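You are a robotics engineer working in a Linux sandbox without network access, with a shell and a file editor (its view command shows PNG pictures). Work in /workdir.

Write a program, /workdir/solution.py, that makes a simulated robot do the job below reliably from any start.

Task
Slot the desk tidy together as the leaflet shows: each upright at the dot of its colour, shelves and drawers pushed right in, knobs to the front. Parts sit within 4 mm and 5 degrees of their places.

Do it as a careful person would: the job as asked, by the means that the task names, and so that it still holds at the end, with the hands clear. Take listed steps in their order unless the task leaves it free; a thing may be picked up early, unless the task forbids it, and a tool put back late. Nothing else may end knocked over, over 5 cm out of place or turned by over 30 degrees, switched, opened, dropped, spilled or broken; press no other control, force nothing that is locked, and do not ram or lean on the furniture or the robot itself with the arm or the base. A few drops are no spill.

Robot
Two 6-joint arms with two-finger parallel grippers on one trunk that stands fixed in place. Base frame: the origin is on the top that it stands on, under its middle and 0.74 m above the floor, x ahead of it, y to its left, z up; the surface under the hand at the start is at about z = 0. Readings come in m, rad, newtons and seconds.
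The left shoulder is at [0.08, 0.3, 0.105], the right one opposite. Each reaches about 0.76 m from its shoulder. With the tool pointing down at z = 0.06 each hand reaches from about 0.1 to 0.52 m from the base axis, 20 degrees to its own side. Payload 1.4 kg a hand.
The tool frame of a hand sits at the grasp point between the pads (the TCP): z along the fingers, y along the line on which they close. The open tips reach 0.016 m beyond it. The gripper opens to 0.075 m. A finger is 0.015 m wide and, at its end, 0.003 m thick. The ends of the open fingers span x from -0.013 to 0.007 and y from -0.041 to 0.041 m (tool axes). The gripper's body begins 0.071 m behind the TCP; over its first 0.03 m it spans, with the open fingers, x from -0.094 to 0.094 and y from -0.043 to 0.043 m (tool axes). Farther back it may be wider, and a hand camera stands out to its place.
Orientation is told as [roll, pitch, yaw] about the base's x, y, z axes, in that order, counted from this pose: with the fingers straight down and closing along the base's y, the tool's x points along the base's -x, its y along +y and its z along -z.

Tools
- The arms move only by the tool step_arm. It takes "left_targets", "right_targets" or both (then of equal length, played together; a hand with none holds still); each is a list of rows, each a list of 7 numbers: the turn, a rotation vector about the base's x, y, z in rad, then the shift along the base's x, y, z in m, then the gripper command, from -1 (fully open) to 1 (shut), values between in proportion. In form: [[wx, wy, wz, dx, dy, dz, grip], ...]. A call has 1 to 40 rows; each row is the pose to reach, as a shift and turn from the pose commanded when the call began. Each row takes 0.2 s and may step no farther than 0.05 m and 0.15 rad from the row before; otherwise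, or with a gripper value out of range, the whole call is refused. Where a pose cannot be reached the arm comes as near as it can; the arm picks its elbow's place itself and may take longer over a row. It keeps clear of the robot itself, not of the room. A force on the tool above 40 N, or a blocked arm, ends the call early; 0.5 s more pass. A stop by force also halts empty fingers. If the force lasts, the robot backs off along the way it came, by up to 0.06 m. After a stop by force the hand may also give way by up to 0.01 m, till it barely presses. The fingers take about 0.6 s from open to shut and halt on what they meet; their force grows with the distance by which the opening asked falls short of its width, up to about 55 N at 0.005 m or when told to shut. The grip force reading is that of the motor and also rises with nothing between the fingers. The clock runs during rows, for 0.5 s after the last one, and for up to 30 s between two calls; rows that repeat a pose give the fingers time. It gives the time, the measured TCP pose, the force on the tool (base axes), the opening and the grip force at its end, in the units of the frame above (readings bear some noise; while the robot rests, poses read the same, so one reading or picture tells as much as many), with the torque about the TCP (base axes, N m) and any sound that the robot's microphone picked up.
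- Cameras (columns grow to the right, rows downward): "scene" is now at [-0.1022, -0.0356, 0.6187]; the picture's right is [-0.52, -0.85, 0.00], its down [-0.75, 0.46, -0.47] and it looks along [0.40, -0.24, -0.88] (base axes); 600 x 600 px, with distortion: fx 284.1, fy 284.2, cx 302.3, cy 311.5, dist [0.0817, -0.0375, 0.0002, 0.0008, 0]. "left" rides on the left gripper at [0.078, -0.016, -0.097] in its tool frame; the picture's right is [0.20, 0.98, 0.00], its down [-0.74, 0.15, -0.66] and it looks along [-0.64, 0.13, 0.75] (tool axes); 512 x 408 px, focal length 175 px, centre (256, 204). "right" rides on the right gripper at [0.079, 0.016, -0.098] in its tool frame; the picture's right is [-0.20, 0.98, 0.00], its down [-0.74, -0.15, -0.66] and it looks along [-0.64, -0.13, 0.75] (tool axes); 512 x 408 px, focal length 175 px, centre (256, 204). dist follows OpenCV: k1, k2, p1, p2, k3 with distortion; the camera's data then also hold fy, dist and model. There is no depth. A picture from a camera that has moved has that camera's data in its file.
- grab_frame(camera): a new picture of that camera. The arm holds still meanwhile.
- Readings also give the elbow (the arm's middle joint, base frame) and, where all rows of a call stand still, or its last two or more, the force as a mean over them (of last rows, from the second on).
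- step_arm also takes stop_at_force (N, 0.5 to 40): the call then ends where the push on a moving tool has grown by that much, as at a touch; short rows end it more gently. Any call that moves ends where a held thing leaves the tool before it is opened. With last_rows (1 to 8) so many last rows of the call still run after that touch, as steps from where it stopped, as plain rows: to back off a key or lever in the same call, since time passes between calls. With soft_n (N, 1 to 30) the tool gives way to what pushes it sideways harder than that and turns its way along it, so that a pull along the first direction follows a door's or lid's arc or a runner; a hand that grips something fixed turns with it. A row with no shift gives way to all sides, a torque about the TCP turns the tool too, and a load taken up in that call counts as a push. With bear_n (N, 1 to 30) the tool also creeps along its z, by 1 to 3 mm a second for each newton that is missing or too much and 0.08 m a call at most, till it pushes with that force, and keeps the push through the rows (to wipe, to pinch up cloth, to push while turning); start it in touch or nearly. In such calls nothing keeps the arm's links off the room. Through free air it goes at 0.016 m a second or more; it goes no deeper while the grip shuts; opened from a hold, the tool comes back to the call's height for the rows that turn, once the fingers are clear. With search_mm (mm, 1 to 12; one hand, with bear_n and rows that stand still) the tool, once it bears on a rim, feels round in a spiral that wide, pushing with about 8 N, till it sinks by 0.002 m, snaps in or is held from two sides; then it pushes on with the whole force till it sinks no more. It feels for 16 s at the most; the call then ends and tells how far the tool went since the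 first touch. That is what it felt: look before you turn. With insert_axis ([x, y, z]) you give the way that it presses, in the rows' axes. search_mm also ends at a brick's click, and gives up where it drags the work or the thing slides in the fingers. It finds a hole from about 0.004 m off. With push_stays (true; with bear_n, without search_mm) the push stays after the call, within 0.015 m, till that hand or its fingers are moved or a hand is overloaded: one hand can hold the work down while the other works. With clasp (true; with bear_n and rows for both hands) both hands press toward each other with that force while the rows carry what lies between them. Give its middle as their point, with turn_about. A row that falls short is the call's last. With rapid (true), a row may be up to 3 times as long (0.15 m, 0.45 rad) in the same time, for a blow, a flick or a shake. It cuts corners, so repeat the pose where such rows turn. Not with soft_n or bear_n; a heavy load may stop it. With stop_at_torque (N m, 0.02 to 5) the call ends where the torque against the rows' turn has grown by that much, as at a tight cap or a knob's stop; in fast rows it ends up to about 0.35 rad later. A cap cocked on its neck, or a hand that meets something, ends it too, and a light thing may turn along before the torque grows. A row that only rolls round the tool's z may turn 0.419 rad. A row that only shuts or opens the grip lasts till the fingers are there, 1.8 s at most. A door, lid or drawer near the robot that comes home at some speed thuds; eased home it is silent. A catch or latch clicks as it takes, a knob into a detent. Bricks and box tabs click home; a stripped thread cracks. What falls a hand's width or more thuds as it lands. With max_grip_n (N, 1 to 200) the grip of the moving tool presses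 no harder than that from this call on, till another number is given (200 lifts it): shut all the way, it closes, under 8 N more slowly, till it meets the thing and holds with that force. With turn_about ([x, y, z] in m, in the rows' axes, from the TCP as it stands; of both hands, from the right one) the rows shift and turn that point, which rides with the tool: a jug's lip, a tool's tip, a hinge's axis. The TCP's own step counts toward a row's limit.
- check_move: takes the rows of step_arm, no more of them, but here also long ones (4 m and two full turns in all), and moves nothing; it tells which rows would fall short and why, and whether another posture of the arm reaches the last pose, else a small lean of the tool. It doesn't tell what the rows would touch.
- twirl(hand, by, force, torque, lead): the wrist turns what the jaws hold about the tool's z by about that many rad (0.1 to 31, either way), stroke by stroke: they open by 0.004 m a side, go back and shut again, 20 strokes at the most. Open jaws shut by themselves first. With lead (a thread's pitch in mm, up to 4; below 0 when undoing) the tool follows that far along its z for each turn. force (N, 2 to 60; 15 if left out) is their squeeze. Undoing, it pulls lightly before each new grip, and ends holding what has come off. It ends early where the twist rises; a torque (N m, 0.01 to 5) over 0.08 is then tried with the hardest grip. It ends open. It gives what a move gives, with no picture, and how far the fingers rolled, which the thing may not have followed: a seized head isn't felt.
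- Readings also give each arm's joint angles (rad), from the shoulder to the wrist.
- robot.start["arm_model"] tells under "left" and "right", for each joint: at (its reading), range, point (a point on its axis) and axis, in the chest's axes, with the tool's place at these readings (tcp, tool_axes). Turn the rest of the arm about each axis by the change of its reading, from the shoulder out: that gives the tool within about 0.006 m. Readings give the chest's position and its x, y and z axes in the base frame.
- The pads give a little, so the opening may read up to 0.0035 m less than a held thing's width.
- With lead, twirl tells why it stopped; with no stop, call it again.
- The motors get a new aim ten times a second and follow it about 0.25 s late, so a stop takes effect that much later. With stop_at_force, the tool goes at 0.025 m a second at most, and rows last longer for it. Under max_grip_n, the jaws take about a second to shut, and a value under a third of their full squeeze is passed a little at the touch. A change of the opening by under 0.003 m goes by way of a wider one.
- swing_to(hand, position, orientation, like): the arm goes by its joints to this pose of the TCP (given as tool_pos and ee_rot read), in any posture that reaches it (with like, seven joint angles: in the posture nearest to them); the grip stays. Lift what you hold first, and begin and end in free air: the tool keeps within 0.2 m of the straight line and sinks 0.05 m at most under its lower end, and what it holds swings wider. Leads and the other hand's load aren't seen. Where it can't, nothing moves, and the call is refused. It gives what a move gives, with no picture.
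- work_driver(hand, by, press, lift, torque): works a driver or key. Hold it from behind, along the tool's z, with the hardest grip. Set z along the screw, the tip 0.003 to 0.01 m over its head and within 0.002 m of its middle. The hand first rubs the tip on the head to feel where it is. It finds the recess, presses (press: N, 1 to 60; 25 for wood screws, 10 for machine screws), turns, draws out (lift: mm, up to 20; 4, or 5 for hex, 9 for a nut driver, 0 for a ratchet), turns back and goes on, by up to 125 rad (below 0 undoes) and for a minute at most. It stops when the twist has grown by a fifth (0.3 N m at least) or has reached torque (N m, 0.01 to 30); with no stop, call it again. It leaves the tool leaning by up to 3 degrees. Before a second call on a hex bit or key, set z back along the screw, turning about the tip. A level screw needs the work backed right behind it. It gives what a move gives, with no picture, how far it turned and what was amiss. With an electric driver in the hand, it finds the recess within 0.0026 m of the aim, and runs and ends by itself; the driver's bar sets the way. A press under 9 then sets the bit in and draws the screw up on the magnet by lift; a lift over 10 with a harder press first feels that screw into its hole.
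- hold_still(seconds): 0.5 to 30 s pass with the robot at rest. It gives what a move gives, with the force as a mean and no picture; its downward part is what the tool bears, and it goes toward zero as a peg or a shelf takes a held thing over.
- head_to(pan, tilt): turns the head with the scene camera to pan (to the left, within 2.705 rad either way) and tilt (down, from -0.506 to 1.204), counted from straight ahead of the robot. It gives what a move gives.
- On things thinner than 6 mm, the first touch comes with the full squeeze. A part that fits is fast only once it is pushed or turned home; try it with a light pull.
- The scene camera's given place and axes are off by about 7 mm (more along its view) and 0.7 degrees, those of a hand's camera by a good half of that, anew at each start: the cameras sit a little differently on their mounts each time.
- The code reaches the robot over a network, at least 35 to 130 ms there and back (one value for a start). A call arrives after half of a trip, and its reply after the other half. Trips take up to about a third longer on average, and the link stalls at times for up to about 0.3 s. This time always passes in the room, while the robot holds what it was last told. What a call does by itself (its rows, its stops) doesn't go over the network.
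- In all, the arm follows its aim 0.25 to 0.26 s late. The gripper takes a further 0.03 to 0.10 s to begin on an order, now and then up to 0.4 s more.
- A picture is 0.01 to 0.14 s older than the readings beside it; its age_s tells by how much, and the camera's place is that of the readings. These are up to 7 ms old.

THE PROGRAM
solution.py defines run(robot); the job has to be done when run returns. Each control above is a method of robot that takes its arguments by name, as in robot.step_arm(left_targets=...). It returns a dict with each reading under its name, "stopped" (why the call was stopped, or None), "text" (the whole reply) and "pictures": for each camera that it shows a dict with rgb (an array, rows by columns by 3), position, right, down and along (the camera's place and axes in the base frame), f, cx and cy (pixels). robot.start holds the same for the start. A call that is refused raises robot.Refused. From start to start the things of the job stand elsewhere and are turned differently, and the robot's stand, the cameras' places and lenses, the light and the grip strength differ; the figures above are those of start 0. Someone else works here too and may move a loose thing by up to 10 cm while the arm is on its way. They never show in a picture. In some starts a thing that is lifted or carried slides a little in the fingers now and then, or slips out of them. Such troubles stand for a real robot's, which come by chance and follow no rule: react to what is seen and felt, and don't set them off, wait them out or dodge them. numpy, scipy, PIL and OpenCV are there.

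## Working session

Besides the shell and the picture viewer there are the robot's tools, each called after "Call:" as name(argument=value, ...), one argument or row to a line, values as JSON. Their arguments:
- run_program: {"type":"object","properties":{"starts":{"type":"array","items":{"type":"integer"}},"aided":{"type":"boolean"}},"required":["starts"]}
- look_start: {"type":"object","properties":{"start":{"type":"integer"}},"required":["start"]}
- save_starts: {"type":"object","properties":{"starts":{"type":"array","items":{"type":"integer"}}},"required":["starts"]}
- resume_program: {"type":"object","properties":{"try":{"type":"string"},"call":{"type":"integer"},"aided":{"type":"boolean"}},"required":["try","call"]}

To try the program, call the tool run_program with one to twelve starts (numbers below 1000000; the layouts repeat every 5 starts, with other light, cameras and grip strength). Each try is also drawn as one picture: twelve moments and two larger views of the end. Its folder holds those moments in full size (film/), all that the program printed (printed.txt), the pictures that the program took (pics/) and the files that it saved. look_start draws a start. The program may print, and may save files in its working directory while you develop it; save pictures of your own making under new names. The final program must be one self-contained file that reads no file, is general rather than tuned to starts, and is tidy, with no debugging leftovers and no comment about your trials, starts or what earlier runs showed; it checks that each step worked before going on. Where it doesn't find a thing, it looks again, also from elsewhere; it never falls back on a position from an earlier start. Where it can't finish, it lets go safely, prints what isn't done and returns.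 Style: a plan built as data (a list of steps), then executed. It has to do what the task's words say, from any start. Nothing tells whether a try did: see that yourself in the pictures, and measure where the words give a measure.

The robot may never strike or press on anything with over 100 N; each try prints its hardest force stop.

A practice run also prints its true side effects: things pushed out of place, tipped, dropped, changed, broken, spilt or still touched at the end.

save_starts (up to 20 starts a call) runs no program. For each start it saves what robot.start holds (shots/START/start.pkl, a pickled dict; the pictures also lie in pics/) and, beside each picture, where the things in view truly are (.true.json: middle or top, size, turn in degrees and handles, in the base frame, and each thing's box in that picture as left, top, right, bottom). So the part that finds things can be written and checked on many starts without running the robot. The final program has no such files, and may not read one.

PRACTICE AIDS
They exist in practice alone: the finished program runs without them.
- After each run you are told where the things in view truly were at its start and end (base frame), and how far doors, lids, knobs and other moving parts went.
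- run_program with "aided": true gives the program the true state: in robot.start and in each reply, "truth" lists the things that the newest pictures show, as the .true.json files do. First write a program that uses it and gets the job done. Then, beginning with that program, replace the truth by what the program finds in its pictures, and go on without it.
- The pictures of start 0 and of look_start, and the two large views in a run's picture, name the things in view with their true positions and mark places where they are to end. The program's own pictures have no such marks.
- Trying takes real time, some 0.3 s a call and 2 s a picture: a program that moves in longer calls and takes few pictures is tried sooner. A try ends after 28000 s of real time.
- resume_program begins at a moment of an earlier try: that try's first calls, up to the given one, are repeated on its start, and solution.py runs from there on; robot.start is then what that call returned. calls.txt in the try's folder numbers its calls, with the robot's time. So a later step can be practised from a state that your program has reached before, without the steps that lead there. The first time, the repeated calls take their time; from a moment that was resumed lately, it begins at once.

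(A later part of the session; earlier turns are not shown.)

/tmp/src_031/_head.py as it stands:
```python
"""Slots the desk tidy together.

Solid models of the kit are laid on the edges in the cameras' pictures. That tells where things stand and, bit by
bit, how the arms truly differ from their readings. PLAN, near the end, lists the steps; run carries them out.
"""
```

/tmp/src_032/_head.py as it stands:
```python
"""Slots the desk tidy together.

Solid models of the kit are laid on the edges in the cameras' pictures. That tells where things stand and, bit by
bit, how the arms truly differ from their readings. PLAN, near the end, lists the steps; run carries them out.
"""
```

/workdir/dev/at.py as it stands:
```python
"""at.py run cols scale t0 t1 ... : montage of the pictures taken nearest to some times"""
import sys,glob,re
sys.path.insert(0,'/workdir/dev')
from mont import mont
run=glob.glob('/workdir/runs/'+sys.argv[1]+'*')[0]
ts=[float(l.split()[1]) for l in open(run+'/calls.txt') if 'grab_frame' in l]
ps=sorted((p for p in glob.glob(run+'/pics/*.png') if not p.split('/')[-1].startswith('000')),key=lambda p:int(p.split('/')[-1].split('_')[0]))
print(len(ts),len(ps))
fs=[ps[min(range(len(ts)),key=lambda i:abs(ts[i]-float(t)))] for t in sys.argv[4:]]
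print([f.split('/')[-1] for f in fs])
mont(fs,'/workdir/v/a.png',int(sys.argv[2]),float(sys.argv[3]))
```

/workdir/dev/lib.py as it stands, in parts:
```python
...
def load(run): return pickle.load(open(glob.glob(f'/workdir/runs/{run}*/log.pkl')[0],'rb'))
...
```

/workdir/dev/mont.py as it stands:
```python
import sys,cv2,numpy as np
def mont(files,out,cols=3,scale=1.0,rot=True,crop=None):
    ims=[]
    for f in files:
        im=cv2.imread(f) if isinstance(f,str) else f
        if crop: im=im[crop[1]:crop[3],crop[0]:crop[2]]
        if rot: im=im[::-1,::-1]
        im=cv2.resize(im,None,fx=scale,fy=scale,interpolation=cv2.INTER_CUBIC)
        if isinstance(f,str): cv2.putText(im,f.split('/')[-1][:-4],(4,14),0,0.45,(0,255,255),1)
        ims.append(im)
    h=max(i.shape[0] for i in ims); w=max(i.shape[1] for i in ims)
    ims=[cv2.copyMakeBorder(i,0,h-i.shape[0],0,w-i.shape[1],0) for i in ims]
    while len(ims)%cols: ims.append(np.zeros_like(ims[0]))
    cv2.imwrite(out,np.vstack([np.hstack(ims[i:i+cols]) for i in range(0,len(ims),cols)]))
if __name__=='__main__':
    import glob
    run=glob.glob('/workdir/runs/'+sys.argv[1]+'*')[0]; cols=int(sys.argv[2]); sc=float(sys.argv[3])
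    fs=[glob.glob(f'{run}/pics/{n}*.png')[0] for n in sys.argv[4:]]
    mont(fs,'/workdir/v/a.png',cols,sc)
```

```bash
cd /workdir && grep -v -E "s (step_arm|grab_frame)$" runs/032_start83/calls.txt | head; python3 - <<'EOF'
import json,glob
run='/workdir/runs/032_start83'
ts=[float(l.split()[1]) for l in open(run+'/calls.txt') if 'grab_frame' in l]
ps=sorted((p for p in glob.glob(run+'/pics/*.png') if not p.split('/')[-1].startswith('000')),key=lambda p:int(p.split('/')[-1].split('_')[0]))
for t,p in zip(ts,ps):
    if 1250<t<1600:
        d=json.load(open(p[:-3]+'json')); print(t,p.split('/')[-1],[round(x*1000) for x in d['position']],[round(x,2) for x in d['along']])
EOF
```

```text
1264.0 703_right.png [292, -10, 170] [0.27, 0.88, -0.38]
1272.7 708_right.png [282, -68, 249] [0.27, 0.91, -0.31]
1283.7 711_right.png [292, -51, 92] [0.27, 0.94, 0.2]
1291.0 717_right.png [293, -22, 93] [0.28, 0.94, 0.21]
1300.9 721_right.png [187, 12, 249] [0.79, 0.53, -0.3]
1311.3 724_scene.png [-90, 8, 622] [0.5, 0.05, -0.86]
1323.5 728_right.png [221, -249, 202] [0.38, -0.13, -0.92]
1325.3 730_right.png [217, -253, 175] [0.37, -0.12, -0.92]
1332.8 736_right.png [215, -254, 163] [0.37, -0.11, -0.92]
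1349.2 743_scene.png [-90, 8, 622] [0.5, 0.05, -0.86]
1349.7 744_scene.png [-90, 8, 622] [0.5, 0.05, -0.86]
1356.7 746_right.png [104, -276, 250] [0.95, -0.0, -0.31]
1371.4 749_left.png [165, -81, 187] [0.41, -0.9, 0.17]
1374.0 751_left.png [224, -102, 168] [0.07, -0.98, 0.19]
1387.3 753_scene.png [-90, 8, 622] [0.5, 0.05, -0.86]
1399.2 757_right.png [237, -257, 200] [0.34, -0.2, -0.92]
1401.0 759_right.png [230, -257, 177] [0.33, -0.19, -0.92]
1408.5 765_right.png [230, -258, 161] [0.34, -0.19, -0.92]
1411.5 767_right.png [311, -278, 164] [0.18, -0.35, -0.92]
1419.5 773_right.png [314, -278, 174] [0.17, -0.35, -0.92]
1427.2 776_right.png [215, -176, 145] [0.55, -0.73, -0.41]
1429.0 778_right.png [218, -173, 114] [0.55, -0.74, -0.4]
1436.5 784_right.png [218, -170, 96] [0.55, -0.74, -0.39]
1445.4 786_right.png [170, -95, 78] [0.17, 0.94, -0.28]
1447.0 788_right.png [166, -79, 81] [0.17, 0.94, -0.28]
1448.2 790_right.png [167, -75, 82] [0.17, 0.95, -0.28]
1473.1 805_right.png [154, -18, 102] [0.27, 0.89, -0.37]
1482.4 810_right.png [150, -52, 224] [0.26, 0.81, -0.53]
1494.8 813_right.png [148, -76, 47] [0.28, 0.96, 0.04]
1513.0 822_right.png [155, -9, 49] [0.29, 0.96, 0.04]
1522.4 826_right.png [147, -70, 235] [0.28, 0.91, -0.3]
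1532.7 828_scene.png [-90, 8, 622] [0.5, 0.05, -0.86]
1544.8 832_right.png [205, -355, 202] [0.28, -0.29, -0.92]
1546.6 834_right.png [199, -355, 176] [0.25, -0.29, -0.92]
1554.1 840_right.png [200, -356, 160] [0.25, -0.29, -0.92]
1558.5 842_right.png [270, -346, 161] [0.35, 0.16, -0.92]
1566.9 848_right.png [272, -347, 175] [0.34, 0.15, -0.93]
1574.4 851_right.png [170, -451, 146] [0.74, 0.53, -0.41]
1576.4 853_right.png [167, -453, 114] [0.74, 0.53, -0.41]
1585.9 861_right.png [170, -452, 102] [0.74, 0.52, -0.42]
1594.2 863_right.png [300, -115, 80] [0.19, 0.94, -0.28]
1597.1 865_right.png [299, -100, 79] [0.18, 0.95, -0.26]
```

```bash
cd /workdir && awk '$2>1322 && $2<1358' runs/032_start83/calls.txt | tr '\n' ';'; python3 dev/at.py 032_start83 4 0.7 1311.3 1325.3 1332.8 1349.2 1356.7 1371.4 1387.3 1401
```

```text
673 1322.3 s step_arm;674 1323.4 s step_arm;675 1323.5 s grab_frame;676 1325.3 s step_arm;677 1325.3 s grab_frame;678 1326.5 s step_arm;679 1328.7 s step_arm;680 1330.0 s step_arm;681 1331.6 s step_arm;682 1332.8 s step_arm;683 1332.8 s grab_frame;684 1335.8 s step_arm;685 1336.8 s step_arm;686 1338.4 s step_arm;687 1339.3 s step_arm;688 1348.0 s step_arm;689 1349.1 s step_arm;690 1349.2 s grab_frame;691 1349.7 s grab_frame;692 1356.6 s step_arm;693 1356.7 s grab_frame;201 201
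['724_scene.png', '730_right.png', '736_right.png', '743_scene.png', '746_right.png', '749_left.png', '753_scene.png', '759_right.png']
```

View /workdir/v/a.png

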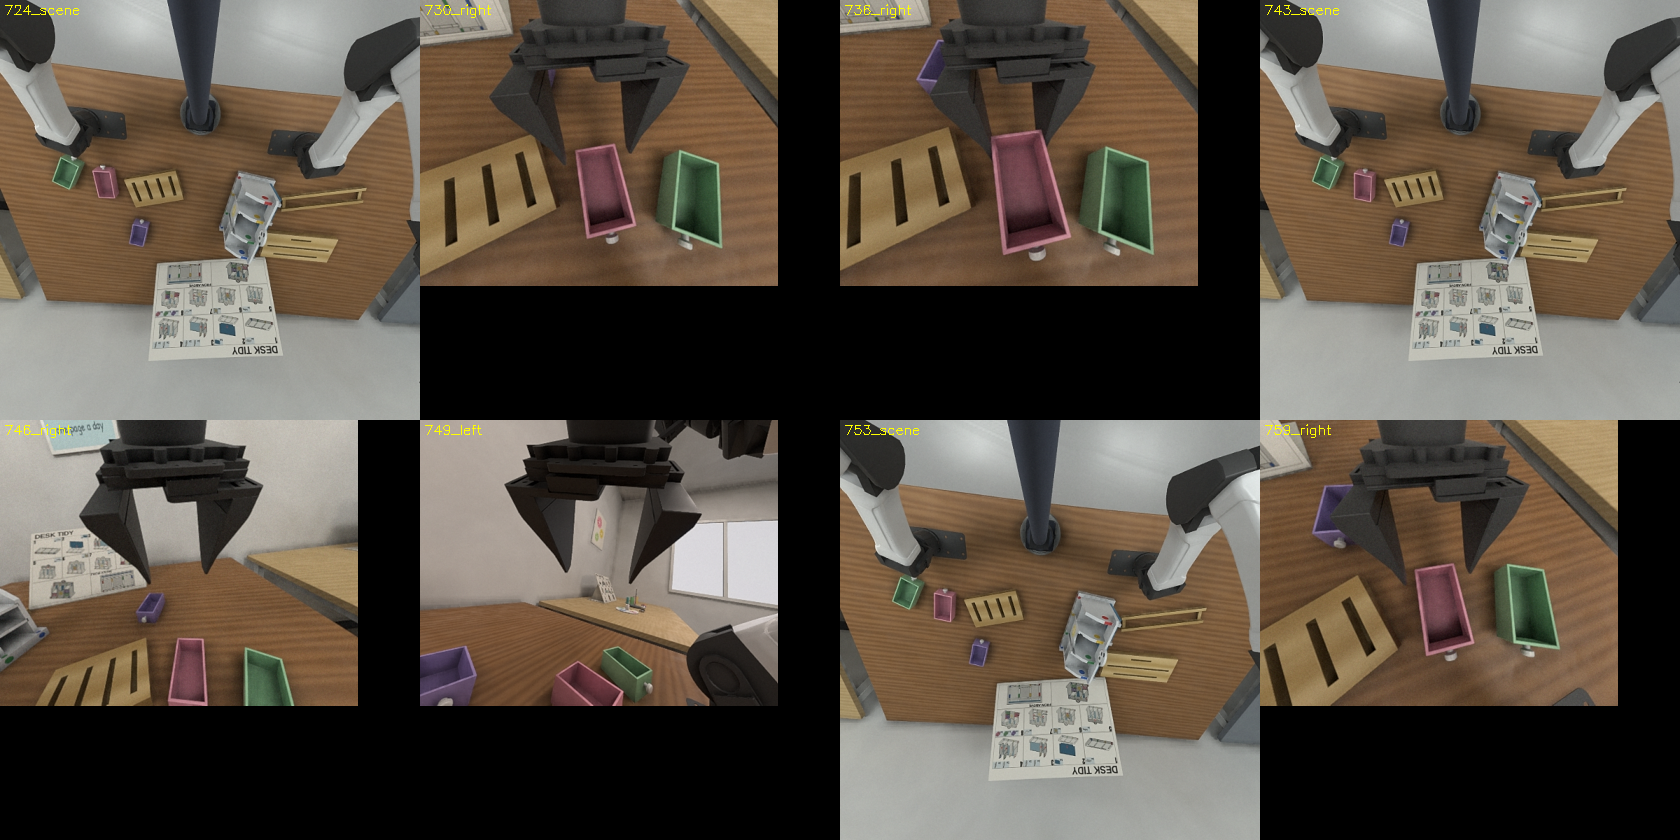

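```bash
cd /workdir && python3 dev/final.py && cp solution.py /tmp/solution_034.py && diff /tmp/solution_032.py solution.py
```

```text
2929 lines; 0 longer than 120
1101,1102c1101,1103
<         skin = [gripper_skin(round(opening / MM))] + [apply(seat, shape.hull.dots(12 * MM)) for shape, seat in load]
<         self.skin = np.concatenate(skin + [np.linspace(arm.mount[:3, 3], CAMERA_STALK, 4)])
---
>         dots = [apply(seat, shape.hull.dots(12 * MM)) for shape, seat in load]
>         self.load_count, stalk = sum(map(len, dots)), np.linspace(arm.mount[:3, 3], CAMERA_STALK, 4)
>         self.skin = np.concatenate([*dots, *dots, gripper_skin(round(opening / MM)), stalk])
1105,1106c1106,1110
<     def gaps(self, joints):
<         """The distances to each obstacle, the arm's own column and the table (rows), for rows of joint angles."""
---
>     def gaps(self, joints, droop=0):
>         """The distances to each obstacle, the arm's own column and the table (rows), for rows of joint angles.
> 
>         The load counts twice: as it is held, and hanging lower by some droop.
>         """
1112a1117
>         points[:, :self.load_count, 2] -= np.reshape(droop, (-1, 1))
1129c1134,1137
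<     """A search for a way through joint space that keeps a margin, or less from what is near at its ends."""
---
>     """A search for a way through joint space that keeps a margin, or less from what is near at its ends.
> 
>     Away from the ends it leaves room for a load to droop, as it does when it swings or slides in the fingers.
>     """
1131,1132c1139,1140
<     def __init__(self, sweep, first, last, margin):
<         self.sweep, self.ends, self.margin = sweep, np.array([first, last]), margin
---
>     def __init__(self, sweep, first, last, margin, droop):
>         self.sweep, self.ends, self.margin, self.droop = sweep, np.array([first, last]), margin, droop
1138,1139c1146,1148
<         margins = self.end_margins + 0.08 * norm((joints[:, None] - self.ends) * JOINT_LEVER)
<         return np.all(self.sweep.gaps(joints) >= np.minimum(margins.min(-1), self.margin), axis=0)
---
>         away = norm((joints[:, None] - self.ends) * JOINT_LEVER)
>         margins = np.minimum((self.end_margins + 0.08 * away).min(-1), self.margin)
>         return np.all(self.sweep.gaps(joints, np.clip(0.2 * away.min(-1) - 0.008, 0, self.droop)) >= margins, axis=0)
1540,1541c1549,1551
<         for margin, rounds in ((0.025, 24), (0.016, 50), (0.009, 120)):
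<             corners = Route(sweep, arm.joints, joints, margin).corners(rounds)
---
>         searches = [(0.025, 0.04, 30)] * bool(load) + [(0.025, 0, 24), (0.016, 0, 50), (0.009, 0, 120)]
>         for margin, droop, rounds in searches:
>             corners = Route(sweep, arm.joints, joints, margin, droop).corners(rounds)
2592c2602,2603
<             if arm.settle(pose, lead[:3, 3], (1 + back / 2) * MM) > BLOCKED:
---
>             over_table = Sweep(arm, [], arm.opening).gaps(arm.solve([pose]))[-1, 0]
>             if over_table < 3 * MM or arm.settle(pose, lead[:3, 3], (1 + back / 2) * MM) > BLOCKED:
```

Call:
run_program(
  starts=[92,93,94,151,200,97,98,99,156,205,161,210],
)

```text
start 92: the program ran to its end; ended at 1719 s after 820 calls; force stops 0; side effects: none; picture: runs/034_start92/film.png
truly, at the start (base frame, m): desk tidy base middle [0.248, 0.089, 0.01], turned -84.0 degrees; red-dot upright middle [0.199, -0.124, 0.077], turned -88.0 degrees; yellow-dot upright middle [0.202, -0.2, 0.077], turned -88.0 degrees; green-dot upright middle [0.197, -0.086, 0.077], turned -88.0 degrees; blue-dot upright middle [0.2, -0.162, 0.077], turned -88.0 degrees; back board middle [0.452, 0.361, 0.065], turned -94.0 degrees; panda rail middle [0.416, 0.364, 0.039], turned -94.0 degrees; lemon panel middle [0.38, 0.366, 0.042], turned -94.0 degrees; small shelf board middle [0.232, 0.453, 0.017], turned -85.0 degrees; small shelf board middle [0.24, 0.366, 0.017], turned -85.0 degrees; small shelf board middle [0.248, 0.278, 0.017], turned -85.0 degrees; pink mini drawer middle [0.224, -0.276, 0.018], turned -92.0 degrees; green mini drawer middle [0.199, -0.367, 0.018], turned -89.0 degrees; purple mini drawer middle [0.362, -0.252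, 0.018], turned -83.0 degrees; long board holder middle [0.416, 0.364, 0.01], turned -94.0 degrees; shelf rest middle [0.24, 0.366, 0.007], turned -85.0 degrees
truly, at the end (base frame, m): desk tidy base middle [0.367, 0.075, 0.01], turned -89.0 degrees; red-dot upright middle [0.362, 0.172, 0.077], turned -89.0 degrees; yellow-dot upright middle [0.363, 0.112, 0.077], turned -89.0 degrees; green-dot upright middle [0.364, 0.039, 0.077], turned -89.0 degrees; blue-dot upright middle [0.366, -0.021, 0.077], turned -88.0 degrees; back board middle [0.412, 0.076, 0.065], turned -89.0 degrees; panda rail middle [0.392, 0.076, 0.154], turned -89.0 degrees; lemon panel middle [0.327, 0.074, 0.057], turned -89.0 degrees; small shelf board middle [0.363, 0.142, 0.061], turned -89.0 degrees; small shelf board middle [0.365, 0.009, 0.106], turned -89.0 degrees; small shelf board middle [0.365, 0.009, 0.061], turned -89.0 degrees; pink mini drawer middle [0.358, 0.142, 0.038], turned -89.0 degrees; green mini drawer middle [0.36, 0.008, 0.038], turned -89.0 degrees; purple mini drawer middle [0.359, 0.008, 0.082], turned -89.0 degrees
The desk tidy is together.

start 93: the program ran to its end; ended at 1680 s after 825 calls; force stops 0; side effects: none; picture: runs/034_start93/film.png
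truly, at the start (base frame, m): desk tidy base middle [0.247, 0.114, 0.01], turned -91.0 degrees; red-dot upright middle [0.227, -0.102, 0.077], turned -73.0 degrees; yellow-dot upright middle [0.249, -0.175, 0.077], turned -73.0 degrees; green-dot upright middle [0.216, -0.065, 0.077], turned -73.0 degrees; blue-dot upright middle [0.238, -0.138, 0.077], turned -73.0 degrees; back board middle [0.457, 0.387, 0.065], turned -90.0 degrees; panda rail middle [0.421, 0.387, 0.039], turned -90.0 degrees; lemon panel middle [0.385, 0.387, 0.042], turned -90.0 degrees; small shelf board middle [0.203, 0.491, 0.017], turned -77.0 degrees; small shelf board middle [0.223, 0.405, 0.017], turned -77.0 degrees; small shelf board middle [0.244, 0.32, 0.017], turned -77.0 degrees; pink mini drawer middle [0.22, -0.269, 0.018], turned -87.0 degrees; green mini drawer middle [0.197, -0.368, 0.018], turned -118.0 degrees; purple mini drawer middle [0.405, -0.18, 0.018], turned -102.0 degrees; long board holder middle [0.421, 0.387, 0.01], turned -90.0 degrees; shelf rest middle [0.223, 0.405, 0.007], turned -77.0 degrees
truly, at the end (base frame, m): desk tidy base middle [0.248, 0.142, 0.01], turned -4.0 degrees; red-dot upright middle [0.152, 0.147, 0.077], turned -4.0 degrees; yellow-dot upright middle [0.212, 0.142, 0.077], turned -4.0 degrees; green-dot upright middle [0.284, 0.136, 0.077], turned -5.0 degrees; blue-dot upright middle [0.344, 0.132, 0.077], turned -4.0 degrees; back board middle [0.251, 0.188, 0.065], turned -4.0 degrees; panda rail middle [0.25, 0.167, 0.154], turned -4.0 degrees; lemon panel middle [0.245, 0.103, 0.057], turned -4.0 degrees; small shelf board middle [0.181, 0.145, 0.061], turned -4.0 degrees; small shelf board middle [0.314, 0.134, 0.106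], turned -4.0 degrees; pink mini drawer middle [0.181, 0.138, 0.038], turned -4.0 degrees; green mini drawer middle [0.314, 0.128, 0.038], turned -4.0 degrees; purple mini drawer middle [0.314, 0.125, 0.082], turned -4.0 degrees
The desk tidy is together.

start 94: the program ran to its end; ended at 2016 s after 1002 calls; force stops 0; side effects: none; picture: runs/034_start94/film.png
truly, at the start (base frame, m): desk tidy base middle [0.259, 0.105, 0.01], turned -112.0 degrees; red-dot upright middle [0.136, -0.113, 0.077], turned -68.0 degrees; yellow-dot upright middle [0.164, -0.184, 0.077], turned -68.0 degrees; green-dot upright middle [0.122, -0.078, 0.077], turned -68.0 degrees; blue-dot upright middle [0.15, -0.148, 0.077], turned -68.0 degrees; back board middle [0.42, 0.414, 0.065], turned -75.0 degrees; panda rail middle [0.386, 0.404, 0.039], turned -75.0 degrees; lemon panel middle [0.351, 0.395, 0.042], turned -75.0 degrees; small shelf board middle [0.209, 0.471, 0.017], turned -101.0 degrees; small shelf board middle [0.192, 0.385, 0.017], turned -101.0 degrees; small shelf board middle [0.175, 0.298, 0.017], turned -101.0 degrees; pink mini drawer middle [0.237, -0.275, 0.018], turned -94.0 degrees; green mini drawer middle [0.254, -0.379, 0.018], turned -55.0 degrees; purple mini drawer middle [0.48, -0.176, 0.018], turned -73.0 degrees; long board holder middle [0.386, 0.404, 0.01], turned -75.0 degrees; desk tidy leaflet middle [0.61, 0.181, 0.133], turned -86.0 degrees
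truly, at the end (base frame, m): desk tidy base middle [0.313, 0.093, 0.01], turned -1.0 degrees; red-dot upright middle [0.217, 0.091, 0.077], turned -1.0 degrees; yellow-dot upright middle [0.277, 0.09, 0.077], turned -1.0 degrees; green-dot upright middle [0.349, 0.089, 0.077], turned -1.0 degrees; blue-dot upright middle [0.409, 0.088, 0.077], turned -1.0 degrees; back board middle [0.314, 0.138, 0.065], turned -1.0 degrees; panda rail middle [0.313, 0.118, 0.154], turned -1.0 degrees; lemon panel middle [0.312, 0.053, 0.057], turned -1.0 degrees; small shelf board middle [0.246, 0.091, 0.061], turned -1.0 degrees; small shelf board middle [0.379, 0.089, 0.106], turned -1.0 degrees; purple mini drawer middle [0.38, 0.08, 0.082], turned -1.0 degrees
Trying again to push in the upper right shelf: the shelf 3 is not between the fingers.
The desk tidy is together.

start 151: the program ran to its end; ended at 1728 s after 851 calls; force stops 0; side effects: none; picture: runs/034_start151/film.png
truly, at the start (base frame, m): desk tidy base middle [0.297, 0.102, 0.01], turned -74.0 degrees; red-dot upright middle [0.307, -0.114, 0.077], turned -65.0 degrees; yellow-dot upright middle [0.34, -0.183, 0.077], turned -65.0 degrees; green-dot upright middle [0.292, -0.08, 0.077], turned -65.0 degrees; blue-dot upright middle [0.323, -0.149, 0.077], turned -65.0 degrees; back board middle [0.42, 0.402, 0.065], turned -90.0 degrees; panda rail middle [0.384, 0.402, 0.039], turned -90.0 degrees; lemon panel middle [0.348, 0.402, 0.042], turned -90.0 degrees; small shelf board middle [0.163, 0.462, 0.017], turned -69.0 degrees; small shelf board middle [0.194, 0.38, 0.017], turned -69.0 degrees; small shelf board middle [0.225, 0.297, 0.017], turned -69.0 degrees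; pink mini drawer middle [0.205, -0.274, 0.018], turned -92.0 degrees; green mini drawer middle [0.276, -0.393, 0.018], turned -54.0 degrees; purple mini drawer middle [0.416, -0.303, 0.018], turned -103.0 degrees; long board holder middle [0.384, 0.402, 0.01], turned -90.0 degrees; short board holder middle [0.318, -0.13, 0.01], turned -65.0 degrees
truly, at the end (base frame, m): desk tidy base middle [0.296, 0.146, 0.01], turned 0.0 degrees; red-dot upright middle [0.199, 0.144, 0.077], turned 0.0 degrees; yellow-dot upright middle [0.259, 0.144, 0.077], turned 0.0 degrees; green-dot upright middle [0.332, 0.143, 0.077], turned 0.0 degrees; blue-dot upright middle [0.392, 0.143, 0.077], turned 0.0 degrees; back board middle [0.296, 0.192, 0.065], turned 0.0 degrees; panda rail middle [0.296, 0.171, 0.154], turned 0.0 degrees; lemon panel middle [0.296, 0.106, 0.057], turned 0.0 degrees; small shelf board middle [0.229, 0.144, 0.061], turned 0.0 degrees; small shelf board middle [0.362, 0.143, 0.106], turned 0.0 degrees; pink mini drawer middle [0.229, 0.139, 0.038], turned 0.0 degrees; green mini drawer middle [0.363, 0.137, 0.038], turned 1.0 degrees; purple mini drawer middle [0.363, 0.136, 0.082], turned 0.0 degrees
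The desk tidy is together.

start 200: the program ran to its end; ended at 1739 s after 831 calls; force stops 0; side effects: none; picture: runs/034_start200/film.png
truly, at the start (base frame, m): desk tidy base middle [0.257, -0.309, 0.01], turned -95.0 degrees; red-dot upright middle [0.324, -0.507, 0.077], turned -90.0 degrees; yellow-dot upright middle [0.324, -0.583, 0.077], turned -90.0 degrees; green-dot upright middle [0.324, -0.468, 0.077], turned -90.0 degrees; blue-dot upright middle [0.324, -0.545, 0.077], turned -90.0 degrees; back board middle [0.456, -0.064, 0.065], turned -93.0 degrees; panda rail middle [0.42, -0.063, 0.039], turned -93.0 degrees; lemon panel middle [0.384, -0.061, 0.042], turned -93.0 degrees; small shelf board middle [0.134, 0.071, 0.017], turned -65.0 degrees; small shelf board middle [0.171, -0.009, 0.017], turned -65.0 degrees; small shelf board middle [0.209, -0.088, 0.017], turned -65.0 degrees; pink mini drawer middle [0.18, -0.607, 0.018], turned -117.0 degrees; green mini drawer middle [0.194, -0.76, 0.018], turned -120.0 degrees; purple mini drawer middle [0.452, -0.693, 0.018], turned -85.0 degrees; short board holder middle [0.327, -0.526, 0.01], turned -90.0 degrees; long board holder middle [0.42, -0.063, 0.01], turned -93.0 degrees
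truly, at the end (base frame, m): desk tidy base middle [0.323, -0.371, 0.01], turned -173.0 degrees; red-dot upright middle [0.418, -0.356, 0.077], turned -173.0 degrees; yellow-dot upright middle [0.359, -0.364, 0.077], turned -173.0 degrees; green-dot upright middle [0.287, -0.373, 0.077], turned -173.0 degrees; blue-dot upright middle [0.227, -0.381, 0.077], turned -172.0 degrees; back board middle [0.329, -0.417, 0.065], turned -173.0 degrees; panda rail middle [0.326, -0.396, 0.154], turned -173.0 degrees; lemon panel middle [0.318, -0.332, 0.057], turned -173.0 degrees; small shelf board middle [0.256, -0.378, 0.106], turned -173.0 degrees; small shelf board middle [0.257, -0.377, 0.061], turned -173.0 degrees; small shelf board middle [0.389, -0.361, 0.061], turned -173.0 degrees; pink mini drawer middle [0.388, -0.354, 0.038], turned -173.0 degrees; green mini drawer middle [0.255, -0.371, 0.038], turned -172.0 degrees; purple mini drawer middle [0.256, -0.371, 0.082], turned -174.0 degrees
The desk tidy is together.

start 97: the program ran to its end; ended at 1849 s after 852 calls; force stops 0; side effects: none; picture: runs/034_start97/film.png
truly, at the start (base frame, m): desk tidy base middle [0.248, 0.089, 0.01], turned -84.0 degrees; red-dot upright middle [0.199, -0.124, 0.077], turned -88.0 degrees; yellow-dot upright middle [0.202, -0.2, 0.077], turned -88.0 degrees; green-dot upright middle [0.197, -0.086, 0.077], turned -88.0 degrees; blue-dot upright middle [0.2, -0.162, 0.077], turned -88.0 degrees; back board middle [0.452, 0.361, 0.065], turned -94.0 degrees; panda rail middle [0.416, 0.364, 0.039], turned -94.0 degrees; lemon panel middle [0.38, 0.366, 0.042], turned -94.0 degrees; small shelf board middle [0.232, 0.453, 0.017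], turned -85.0 degrees; small shelf board middle [0.24, 0.366, 0.017], turned -85.0 degrees; small shelf board middle [0.248, 0.278, 0.017], turned -85.0 degrees; pink mini drawer middle [0.224, -0.276, 0.018], turned -92.0 degrees; green mini drawer middle [0.199, -0.367, 0.018], turned -89.0 degrees; purple mini drawer middle [0.362, -0.252, 0.018], turned -83.0 degrees; long board holder middle [0.416, 0.364, 0.01], turned -94.0 degrees; shelf rest middle [0.24, 0.366, 0.007], turned -85.0 degrees
truly, at the end (base frame, m): desk tidy base middle [0.372, 0.074, 0.01], turned -90.0 degrees; red-dot upright middle [0.369, 0.171, 0.077], turned -90.0 degrees; yellow-dot upright middle [0.369, 0.111, 0.077], turned -90.0 degrees; green-dot upright middle [0.369, 0.038, 0.077], turned -90.0 degrees; blue-dot upright middle [0.369, -0.022, 0.077], turned -90.0 degrees; back board middle [0.417, 0.074, 0.065], turned -90.0 degrees; panda rail middle [0.397, 0.074, 0.154], turned -90.0 degrees; lemon panel middle [0.332, 0.074, 0.057], turned -90.0 degrees; small shelf board middle [0.369, 0.141, 0.061], turned -90.0 degrees; small shelf board middle [0.369, 0.007, 0.106], turned -90.0 degrees; small shelf board middle [0.369, 0.008, 0.061], turned -90.0 degrees; pink mini drawer middle [0.364, 0.14, 0.038], turned -90.0 degrees; green mini drawer middle [0.364, 0.007, 0.038], turned -90.0 degrees; purple mini drawer middle [0.363, 0.007, 0.082], turned -89.0 degrees
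The desk tidy is together.

start 98: the program ran to its end; ended at 1820 s after 908 calls; force stops 0; side effects: none; picture: runs/034_start98/film.png
truly, at the start (base frame, m): desk tidy base middle [0.247, 0.114, 0.01], turned -91.0 degrees; red-dot upright middle [0.227, -0.102, 0.077], turned -73.0 degrees; yellow-dot upright middle [0.249, -0.175, 0.077], turned -73.0 degrees; green-dot upright middle [0.216, -0.065, 0.077], turned -73.0 degrees; blue-dot upright middle [0.238, -0.138, 0.077], turned -73.0 degrees; back board middle [0.457, 0.387, 0.065], turned -90.0 degrees; panda rail middle [0.421, 0.387, 0.039], turned -90.0 degrees; lemon panel middle [0.385, 0.387, 0.042], turned -90.0 degrees; small shelf board middle [0.203, 0.491, 0.017], turned -77.0 degrees; small shelf board middle [0.223, 0.405, 0.017], turned -77.0 degrees; small shelf board middle [0.244, 0.32, 0.017], turned -77.0 degrees; pink mini drawer middle [0.22, -0.269, 0.018], turned -87.0 degrees; green mini drawer middle [0.197, -0.368, 0.018], turned -118.0 degrees; purple mini drawer middle [0.405, -0.18, 0.018], turned -102.0 degrees; long board holder middle [0.421, 0.387, 0.01], turned -90.0 degrees; shelf rest middle [0.223, 0.405, 0.007], turned -77.0 degrees
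truly, at the end (base frame, m): desk tidy base middle [0.256, 0.169, 0.01], turned -2.0 degrees; red-dot upright middle [0.16, 0.17, 0.077], turned -2.0 degrees; yellow-dot upright middle [0.22, 0.168, 0.077], turned -2.0 degrees; green-dot upright middle [0.293, 0.165, 0.077], turned -2.0 degrees; blue-dot upright middle [0.353, 0.163, 0.077], turned -2.0 degrees; back board middle [0.258, 0.215, 0.065], turned -2.0 degrees; panda rail middle [0.257, 0.195, 0.154], turned -2.0 degrees; lemon panel middle [0.255, 0.13, 0.057], turned -2.0 degrees; small shelf board middle [0.189, 0.169, 0.061], turned -2.0 degrees; small shelf board middle [0.322, 0.164, 0.106], turned -2.0 degrees; pink mini drawer middle [0.19, 0.164, 0.038], turned -2.0 degrees; green mini drawer middle [0.323, 0.159, 0.038], turned -2.0 degrees; purple mini drawer middle [0.323, 0.158, 0.082], turned -2.0 degrees
The desk tidy is together.

start 99: the program ran to its end; ended at 1752 s after 878 calls; force stops 0; side effects: none; picture: runs/034_start99/film.png
truly, at the start (base frame, m): desk tidy base middle [0.259, 0.105, 0.01], turned -112.0 degrees; red-dot upright middle [0.136, -0.113, 0.077], turned -68.0 degrees; yellow-dot upright middle [0.164, -0.184, 0.077], turned -68.0 degrees; green-dot upright middle [0.122, -0.078, 0.077], turned -68.0 degrees; blue-dot upright middle [0.15, -0.148, 0.077], turned -68.0 degrees; back board middle [0.42, 0.413, 0.065], turned -75.0 degrees; panda rail middle [0.386, 0.404, 0.039], turned -75.0 degrees; lemon panel middle [0.351, 0.395, 0.042], turned -75.0 degrees; small shelf board middle [0.209, 0.471, 0.017], turned -101.0 degrees; small shelf board middle [0.192, 0.385, 0.017], turned -101.0 degrees; small shelf board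 middle [0.175, 0.298, 0.017], turned -101.0 degrees; pink mini drawer middle [0.237, -0.275, 0.018], turned -94.0 degrees; green mini drawer middle [0.254, -0.379, 0.018], turned -55.0 degrees; purple mini drawer middle [0.48, -0.176, 0.018], turned -73.0 degrees; long board holder middle [0.386, 0.404, 0.01], turned -75.0 degrees; desk tidy leaflet middle [0.61, 0.181, 0.133], turned -86.0 degrees
truly, at the end (base frame, m): desk tidy base middle [0.307, 0.091, 0.01], turned 1.0 degrees; red-dot upright middle [0.211, 0.086, 0.077], turned 1.0 degrees; yellow-dot upright middle [0.27, 0.087, 0.077], turned 1.0 degrees; green-dot upright middle [0.343, 0.088, 0.077], turned 1.0 degrees; blue-dot upright middle [0.403, 0.089, 0.077], turned 1.0 degrees; back board middle [0.306, 0.136, 0.065], turned 1.0 degrees; panda rail middle [0.306, 0.116, 0.154], turned 1.0 degrees; lemon panel middle [0.307, 0.051, 0.057], turned 1.0 degrees; small shelf board middle [0.24, 0.087, 0.061], turned 1.0 degrees; small shelf board middle [0.373, 0.088, 0.106], turned 1.0 degrees; pink mini drawer middle [0.241, 0.08, 0.038], turned 1.0 degrees; green mini drawer middle [0.374, 0.082, 0.038], turned 1.0 degrees; purple mini drawer middle [0.374, 0.081, 0.082], turned 1.0 degrees
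The desk tidy is together.

start 156: the simulator could not run this start; take another

start 205: the program ran to its end; ended at 1978 s after 1012 calls; force stops 0; side effects: none; picture: runs/034_start205/film.png
truly, at the start (base frame, m): desk tidy base middle [0.257, -0.309, 0.01], turned -95.0 degrees; red-dot upright middle [0.324, -0.507, 0.077], turned -90.0 degrees; yellow-dot upright middle [0.324, -0.583, 0.077], turned -90.0 degrees; green-dot upright middle [0.324, -0.469, 0.077], turned -90.0 degrees; blue-dot upright middle [0.324, -0.545, 0.077], turned -90.0 degrees; back board middle [0.456, -0.064, 0.065], turned -93.0 degrees; panda rail middle [0.42, -0.063, 0.039], turned -93.0 degrees; lemon panel middle [0.384, -0.061, 0.042], turned -93.0 degrees; small shelf board middle [0.134, 0.071, 0.017], turned -65.0 degrees; small shelf board middle [0.171, -0.009, 0.017], turned -65.0 degrees; small shelf board middle [0.209, -0.088, 0.017], turned -65.0 degrees; pink mini drawer middle [0.18, -0.607, 0.018], turned -117.0 degrees; green mini drawer middle [0.194, -0.76, 0.018], turned -120.0 degrees; purple mini drawer middle [0.452, -0.693, 0.018], turned -85.0 degrees; short board holder middle [0.327, -0.526, 0.01], turned -90.0 degrees; long board holder middle [0.42, -0.063, 0.01], turned -93.0 degrees
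truly, at the end (base frame, m): desk tidy base middle [0.32, -0.37, 0.01], turned -172.0 degrees; red-dot upright middle [0.415, -0.354, 0.077], turned -172.0 degrees; yellow-dot upright middle [0.356, -0.363, 0.077], turned -172.0 degrees; green-dot upright middle [0.284, -0.372, 0.077], turned -172.0 degrees; blue-dot upright middle [0.224, -0.381, 0.077], turned -172.0 degrees; back board middle [0.326, -0.416, 0.065], turned -172.0 degrees; panda rail middle [0.323, -0.395, 0.154], turned -172.0 degrees; lemon panel middle [0.315, -0.331, 0.057], turned -172.0 degrees; small shelf board middle [0.254, -0.378, 0.106], turned -172.0 degrees; small shelf board middle [0.254, -0.377, 0.061], turned -172.0 degrees; small shelf board middle [0.386, -0.359, 0.061], turned -172.0 degrees; pink mini drawer middle [0.386, -0.354, 0.038], turned -172.0 degrees; green mini drawer middle [0.253, -0.369, 0.038], turned -173.0 degrees; purple mini drawer middle [0.253, -0.368, 0.082], turned -173.0 degrees
Trying again to push in the lower right shelf: the left arm was stopped on its way.
Trying again to push in the purple drawer: the purple drawer does not go in.
The desk tidy is together.

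start 161: the program ran to its end; ended at 1930 s after 919 calls; force stops 0; side effects: none; picture: runs/034_start161/film.png
truly, at the start (base frame, m): desk tidy base middle [0.297, 0.102, 0.01], turned -74.0 degrees; red-dot upright middle [0.307, -0.114, 0.077], turned -65.0 degrees; yellow-dot upright middle [0.34, -0.183, 0.077], turned -65.0 degrees; green-dot upright middle [0.292, -0.08, 0.077], turned -65.0 degrees; blue-dot upright middle [0.323, -0.149, 0.077], turned -65.0 degrees; back board middle [0.423, 0.403, 0.065], turned -89.0 degrees; panda rail middle [0.387, 0.402, 0.039], turned -89.0 degrees; lemon panel middle [0.351, 0.402, 0.042], turned -89.0 degrees; small shelf board middle [0.163, 0.462, 0.017], turned -69.0 degrees; small shelf board middle [0.194, 0.38, 0.017], turned -69.0 degrees; small shelf board middle [0.225, 0.297, 0.017], turned -69.0 degrees; pink mini drawer middle [0.205, -0.274, 0.018], turned -92.0 degrees; green mini drawer middle [0.276, -0.393, 0.018], turned -54.0 degrees; purple mini drawer middle [0.416, -0.303, 0.018], turned -103.0 degrees; long board holder middle [0.387, 0.402, 0.01], turned -89.0 degrees; short board holder middle [0.318, -0.13, 0.01], turned -65.0 degrees
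truly, at the end (base frame, m): desk tidy base middle [0.299, 0.148, 0.01], turned 1.0 degrees; red-dot upright middle [0.203, 0.142, 0.077], turned 1.0 degrees; yellow-dot upright middle [0.263, 0.144, 0.077], turned 1.0 degrees; green-dot upright middle [0.336, 0.145, 0.077], turned 1.0 degrees; blue-dot upright middle [0.396, 0.147, 0.077], turned 2.0 degrees; back board middle [0.298, 0.193, 0.065], turned 1.0 degrees; panda rail middle [0.299, 0.173, 0.154], turned 1.0 degrees; lemon panel middle [0.301, 0.108, 0.057], turned 1.0 degrees; small shelf board middle [0.366, 0.146, 0.106], turned 1.0 degrees; small shelf board middle [0.233, 0.143, 0.061], turned 1.0 degrees; purple mini drawer middle [0.367, 0.14, 0.082], turned 2.0 degrees
The desk tidy is together.

start 210: the program ran to its end; ended at 1647 s after 836 calls; force stops 0; side effects: none; picture: runs/034_start210/film.png
truly, at the start (base frame, m): desk tidy base middle [0.257, -0.309, 0.01], turned -95.0 degrees; red-dot upright middle [0.324, -0.507, 0.077], turned -90.0 degrees; yellow-dot upright middle [0.324, -0.583, 0.077], turned -90.0 degrees; green-dot upright middle [0.324, -0.468, 0.077], turned -90.0 degrees; blue-dot upright middle [0.324, -0.545, 0.077], turned -90.0 degrees; back board middle [0.456, -0.064, 0.065], turned -93.0 degrees; panda rail middle [0.42, -0.063, 0.039], turned -93.0 degrees; lemon panel middle [0.384, -0.061, 0.042], turned -93.0 degrees; small shelf board middle [0.134, 0.071, 0.017], turned -65.0 degrees; small shelf board middle [0.171, -0.009, 0.017], turned -65.0 degrees; small shelf board middle [0.209, -0.088, 0.017], turned -65.0 degrees; pink mini drawer middle [0.18, -0.607, 0.018], turned -117.0 degrees; green mini drawer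 middle [0.194, -0.76, 0.018], turned -120.0 degrees; purple mini drawer middle [0.452, -0.693, 0.018], turned -85.0 degrees; short board holder middle [0.327, -0.526, 0.01], turned -90.0 degrees; long board holder middle [0.42, -0.063, 0.01], turned -93.0 degrees
truly, at the end (base frame, m): desk tidy base middle [0.325, -0.373, 0.01], turned -172.0 degrees; red-dot upright middle [0.42, -0.357, 0.077], turned -172.0 degrees; yellow-dot upright middle [0.361, -0.366, 0.077], turned -172.0 degrees; green-dot upright middle [0.288, -0.375, 0.077], turned -173.0 degrees; blue-dot upright middle [0.229, -0.383, 0.077], turned -172.0 degrees; back board middle [0.331, -0.419, 0.065], turned -172.0 degrees; panda rail middle [0.328, -0.398, 0.154], turned -172.0 degrees; lemon panel middle [0.32, -0.334, 0.057], turned -173.0 degrees; small shelf board middle [0.259, -0.38, 0.106], turned -172.0 degrees; small shelf board middle [0.259, -0.38, 0.061], turned -172.0 degrees; small shelf board middle [0.391, -0.362, 0.061], turned -172.0 degrees; pink mini drawer middle [0.39, -0.355, 0.038], turned -173.0 degrees; green mini drawer middle [0.257, -0.375, 0.038], turned -171.0 degrees; purple mini drawer middle [0.258, -0.374, 0.082], turned -173.0 degrees
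The desk tidy is together.
```

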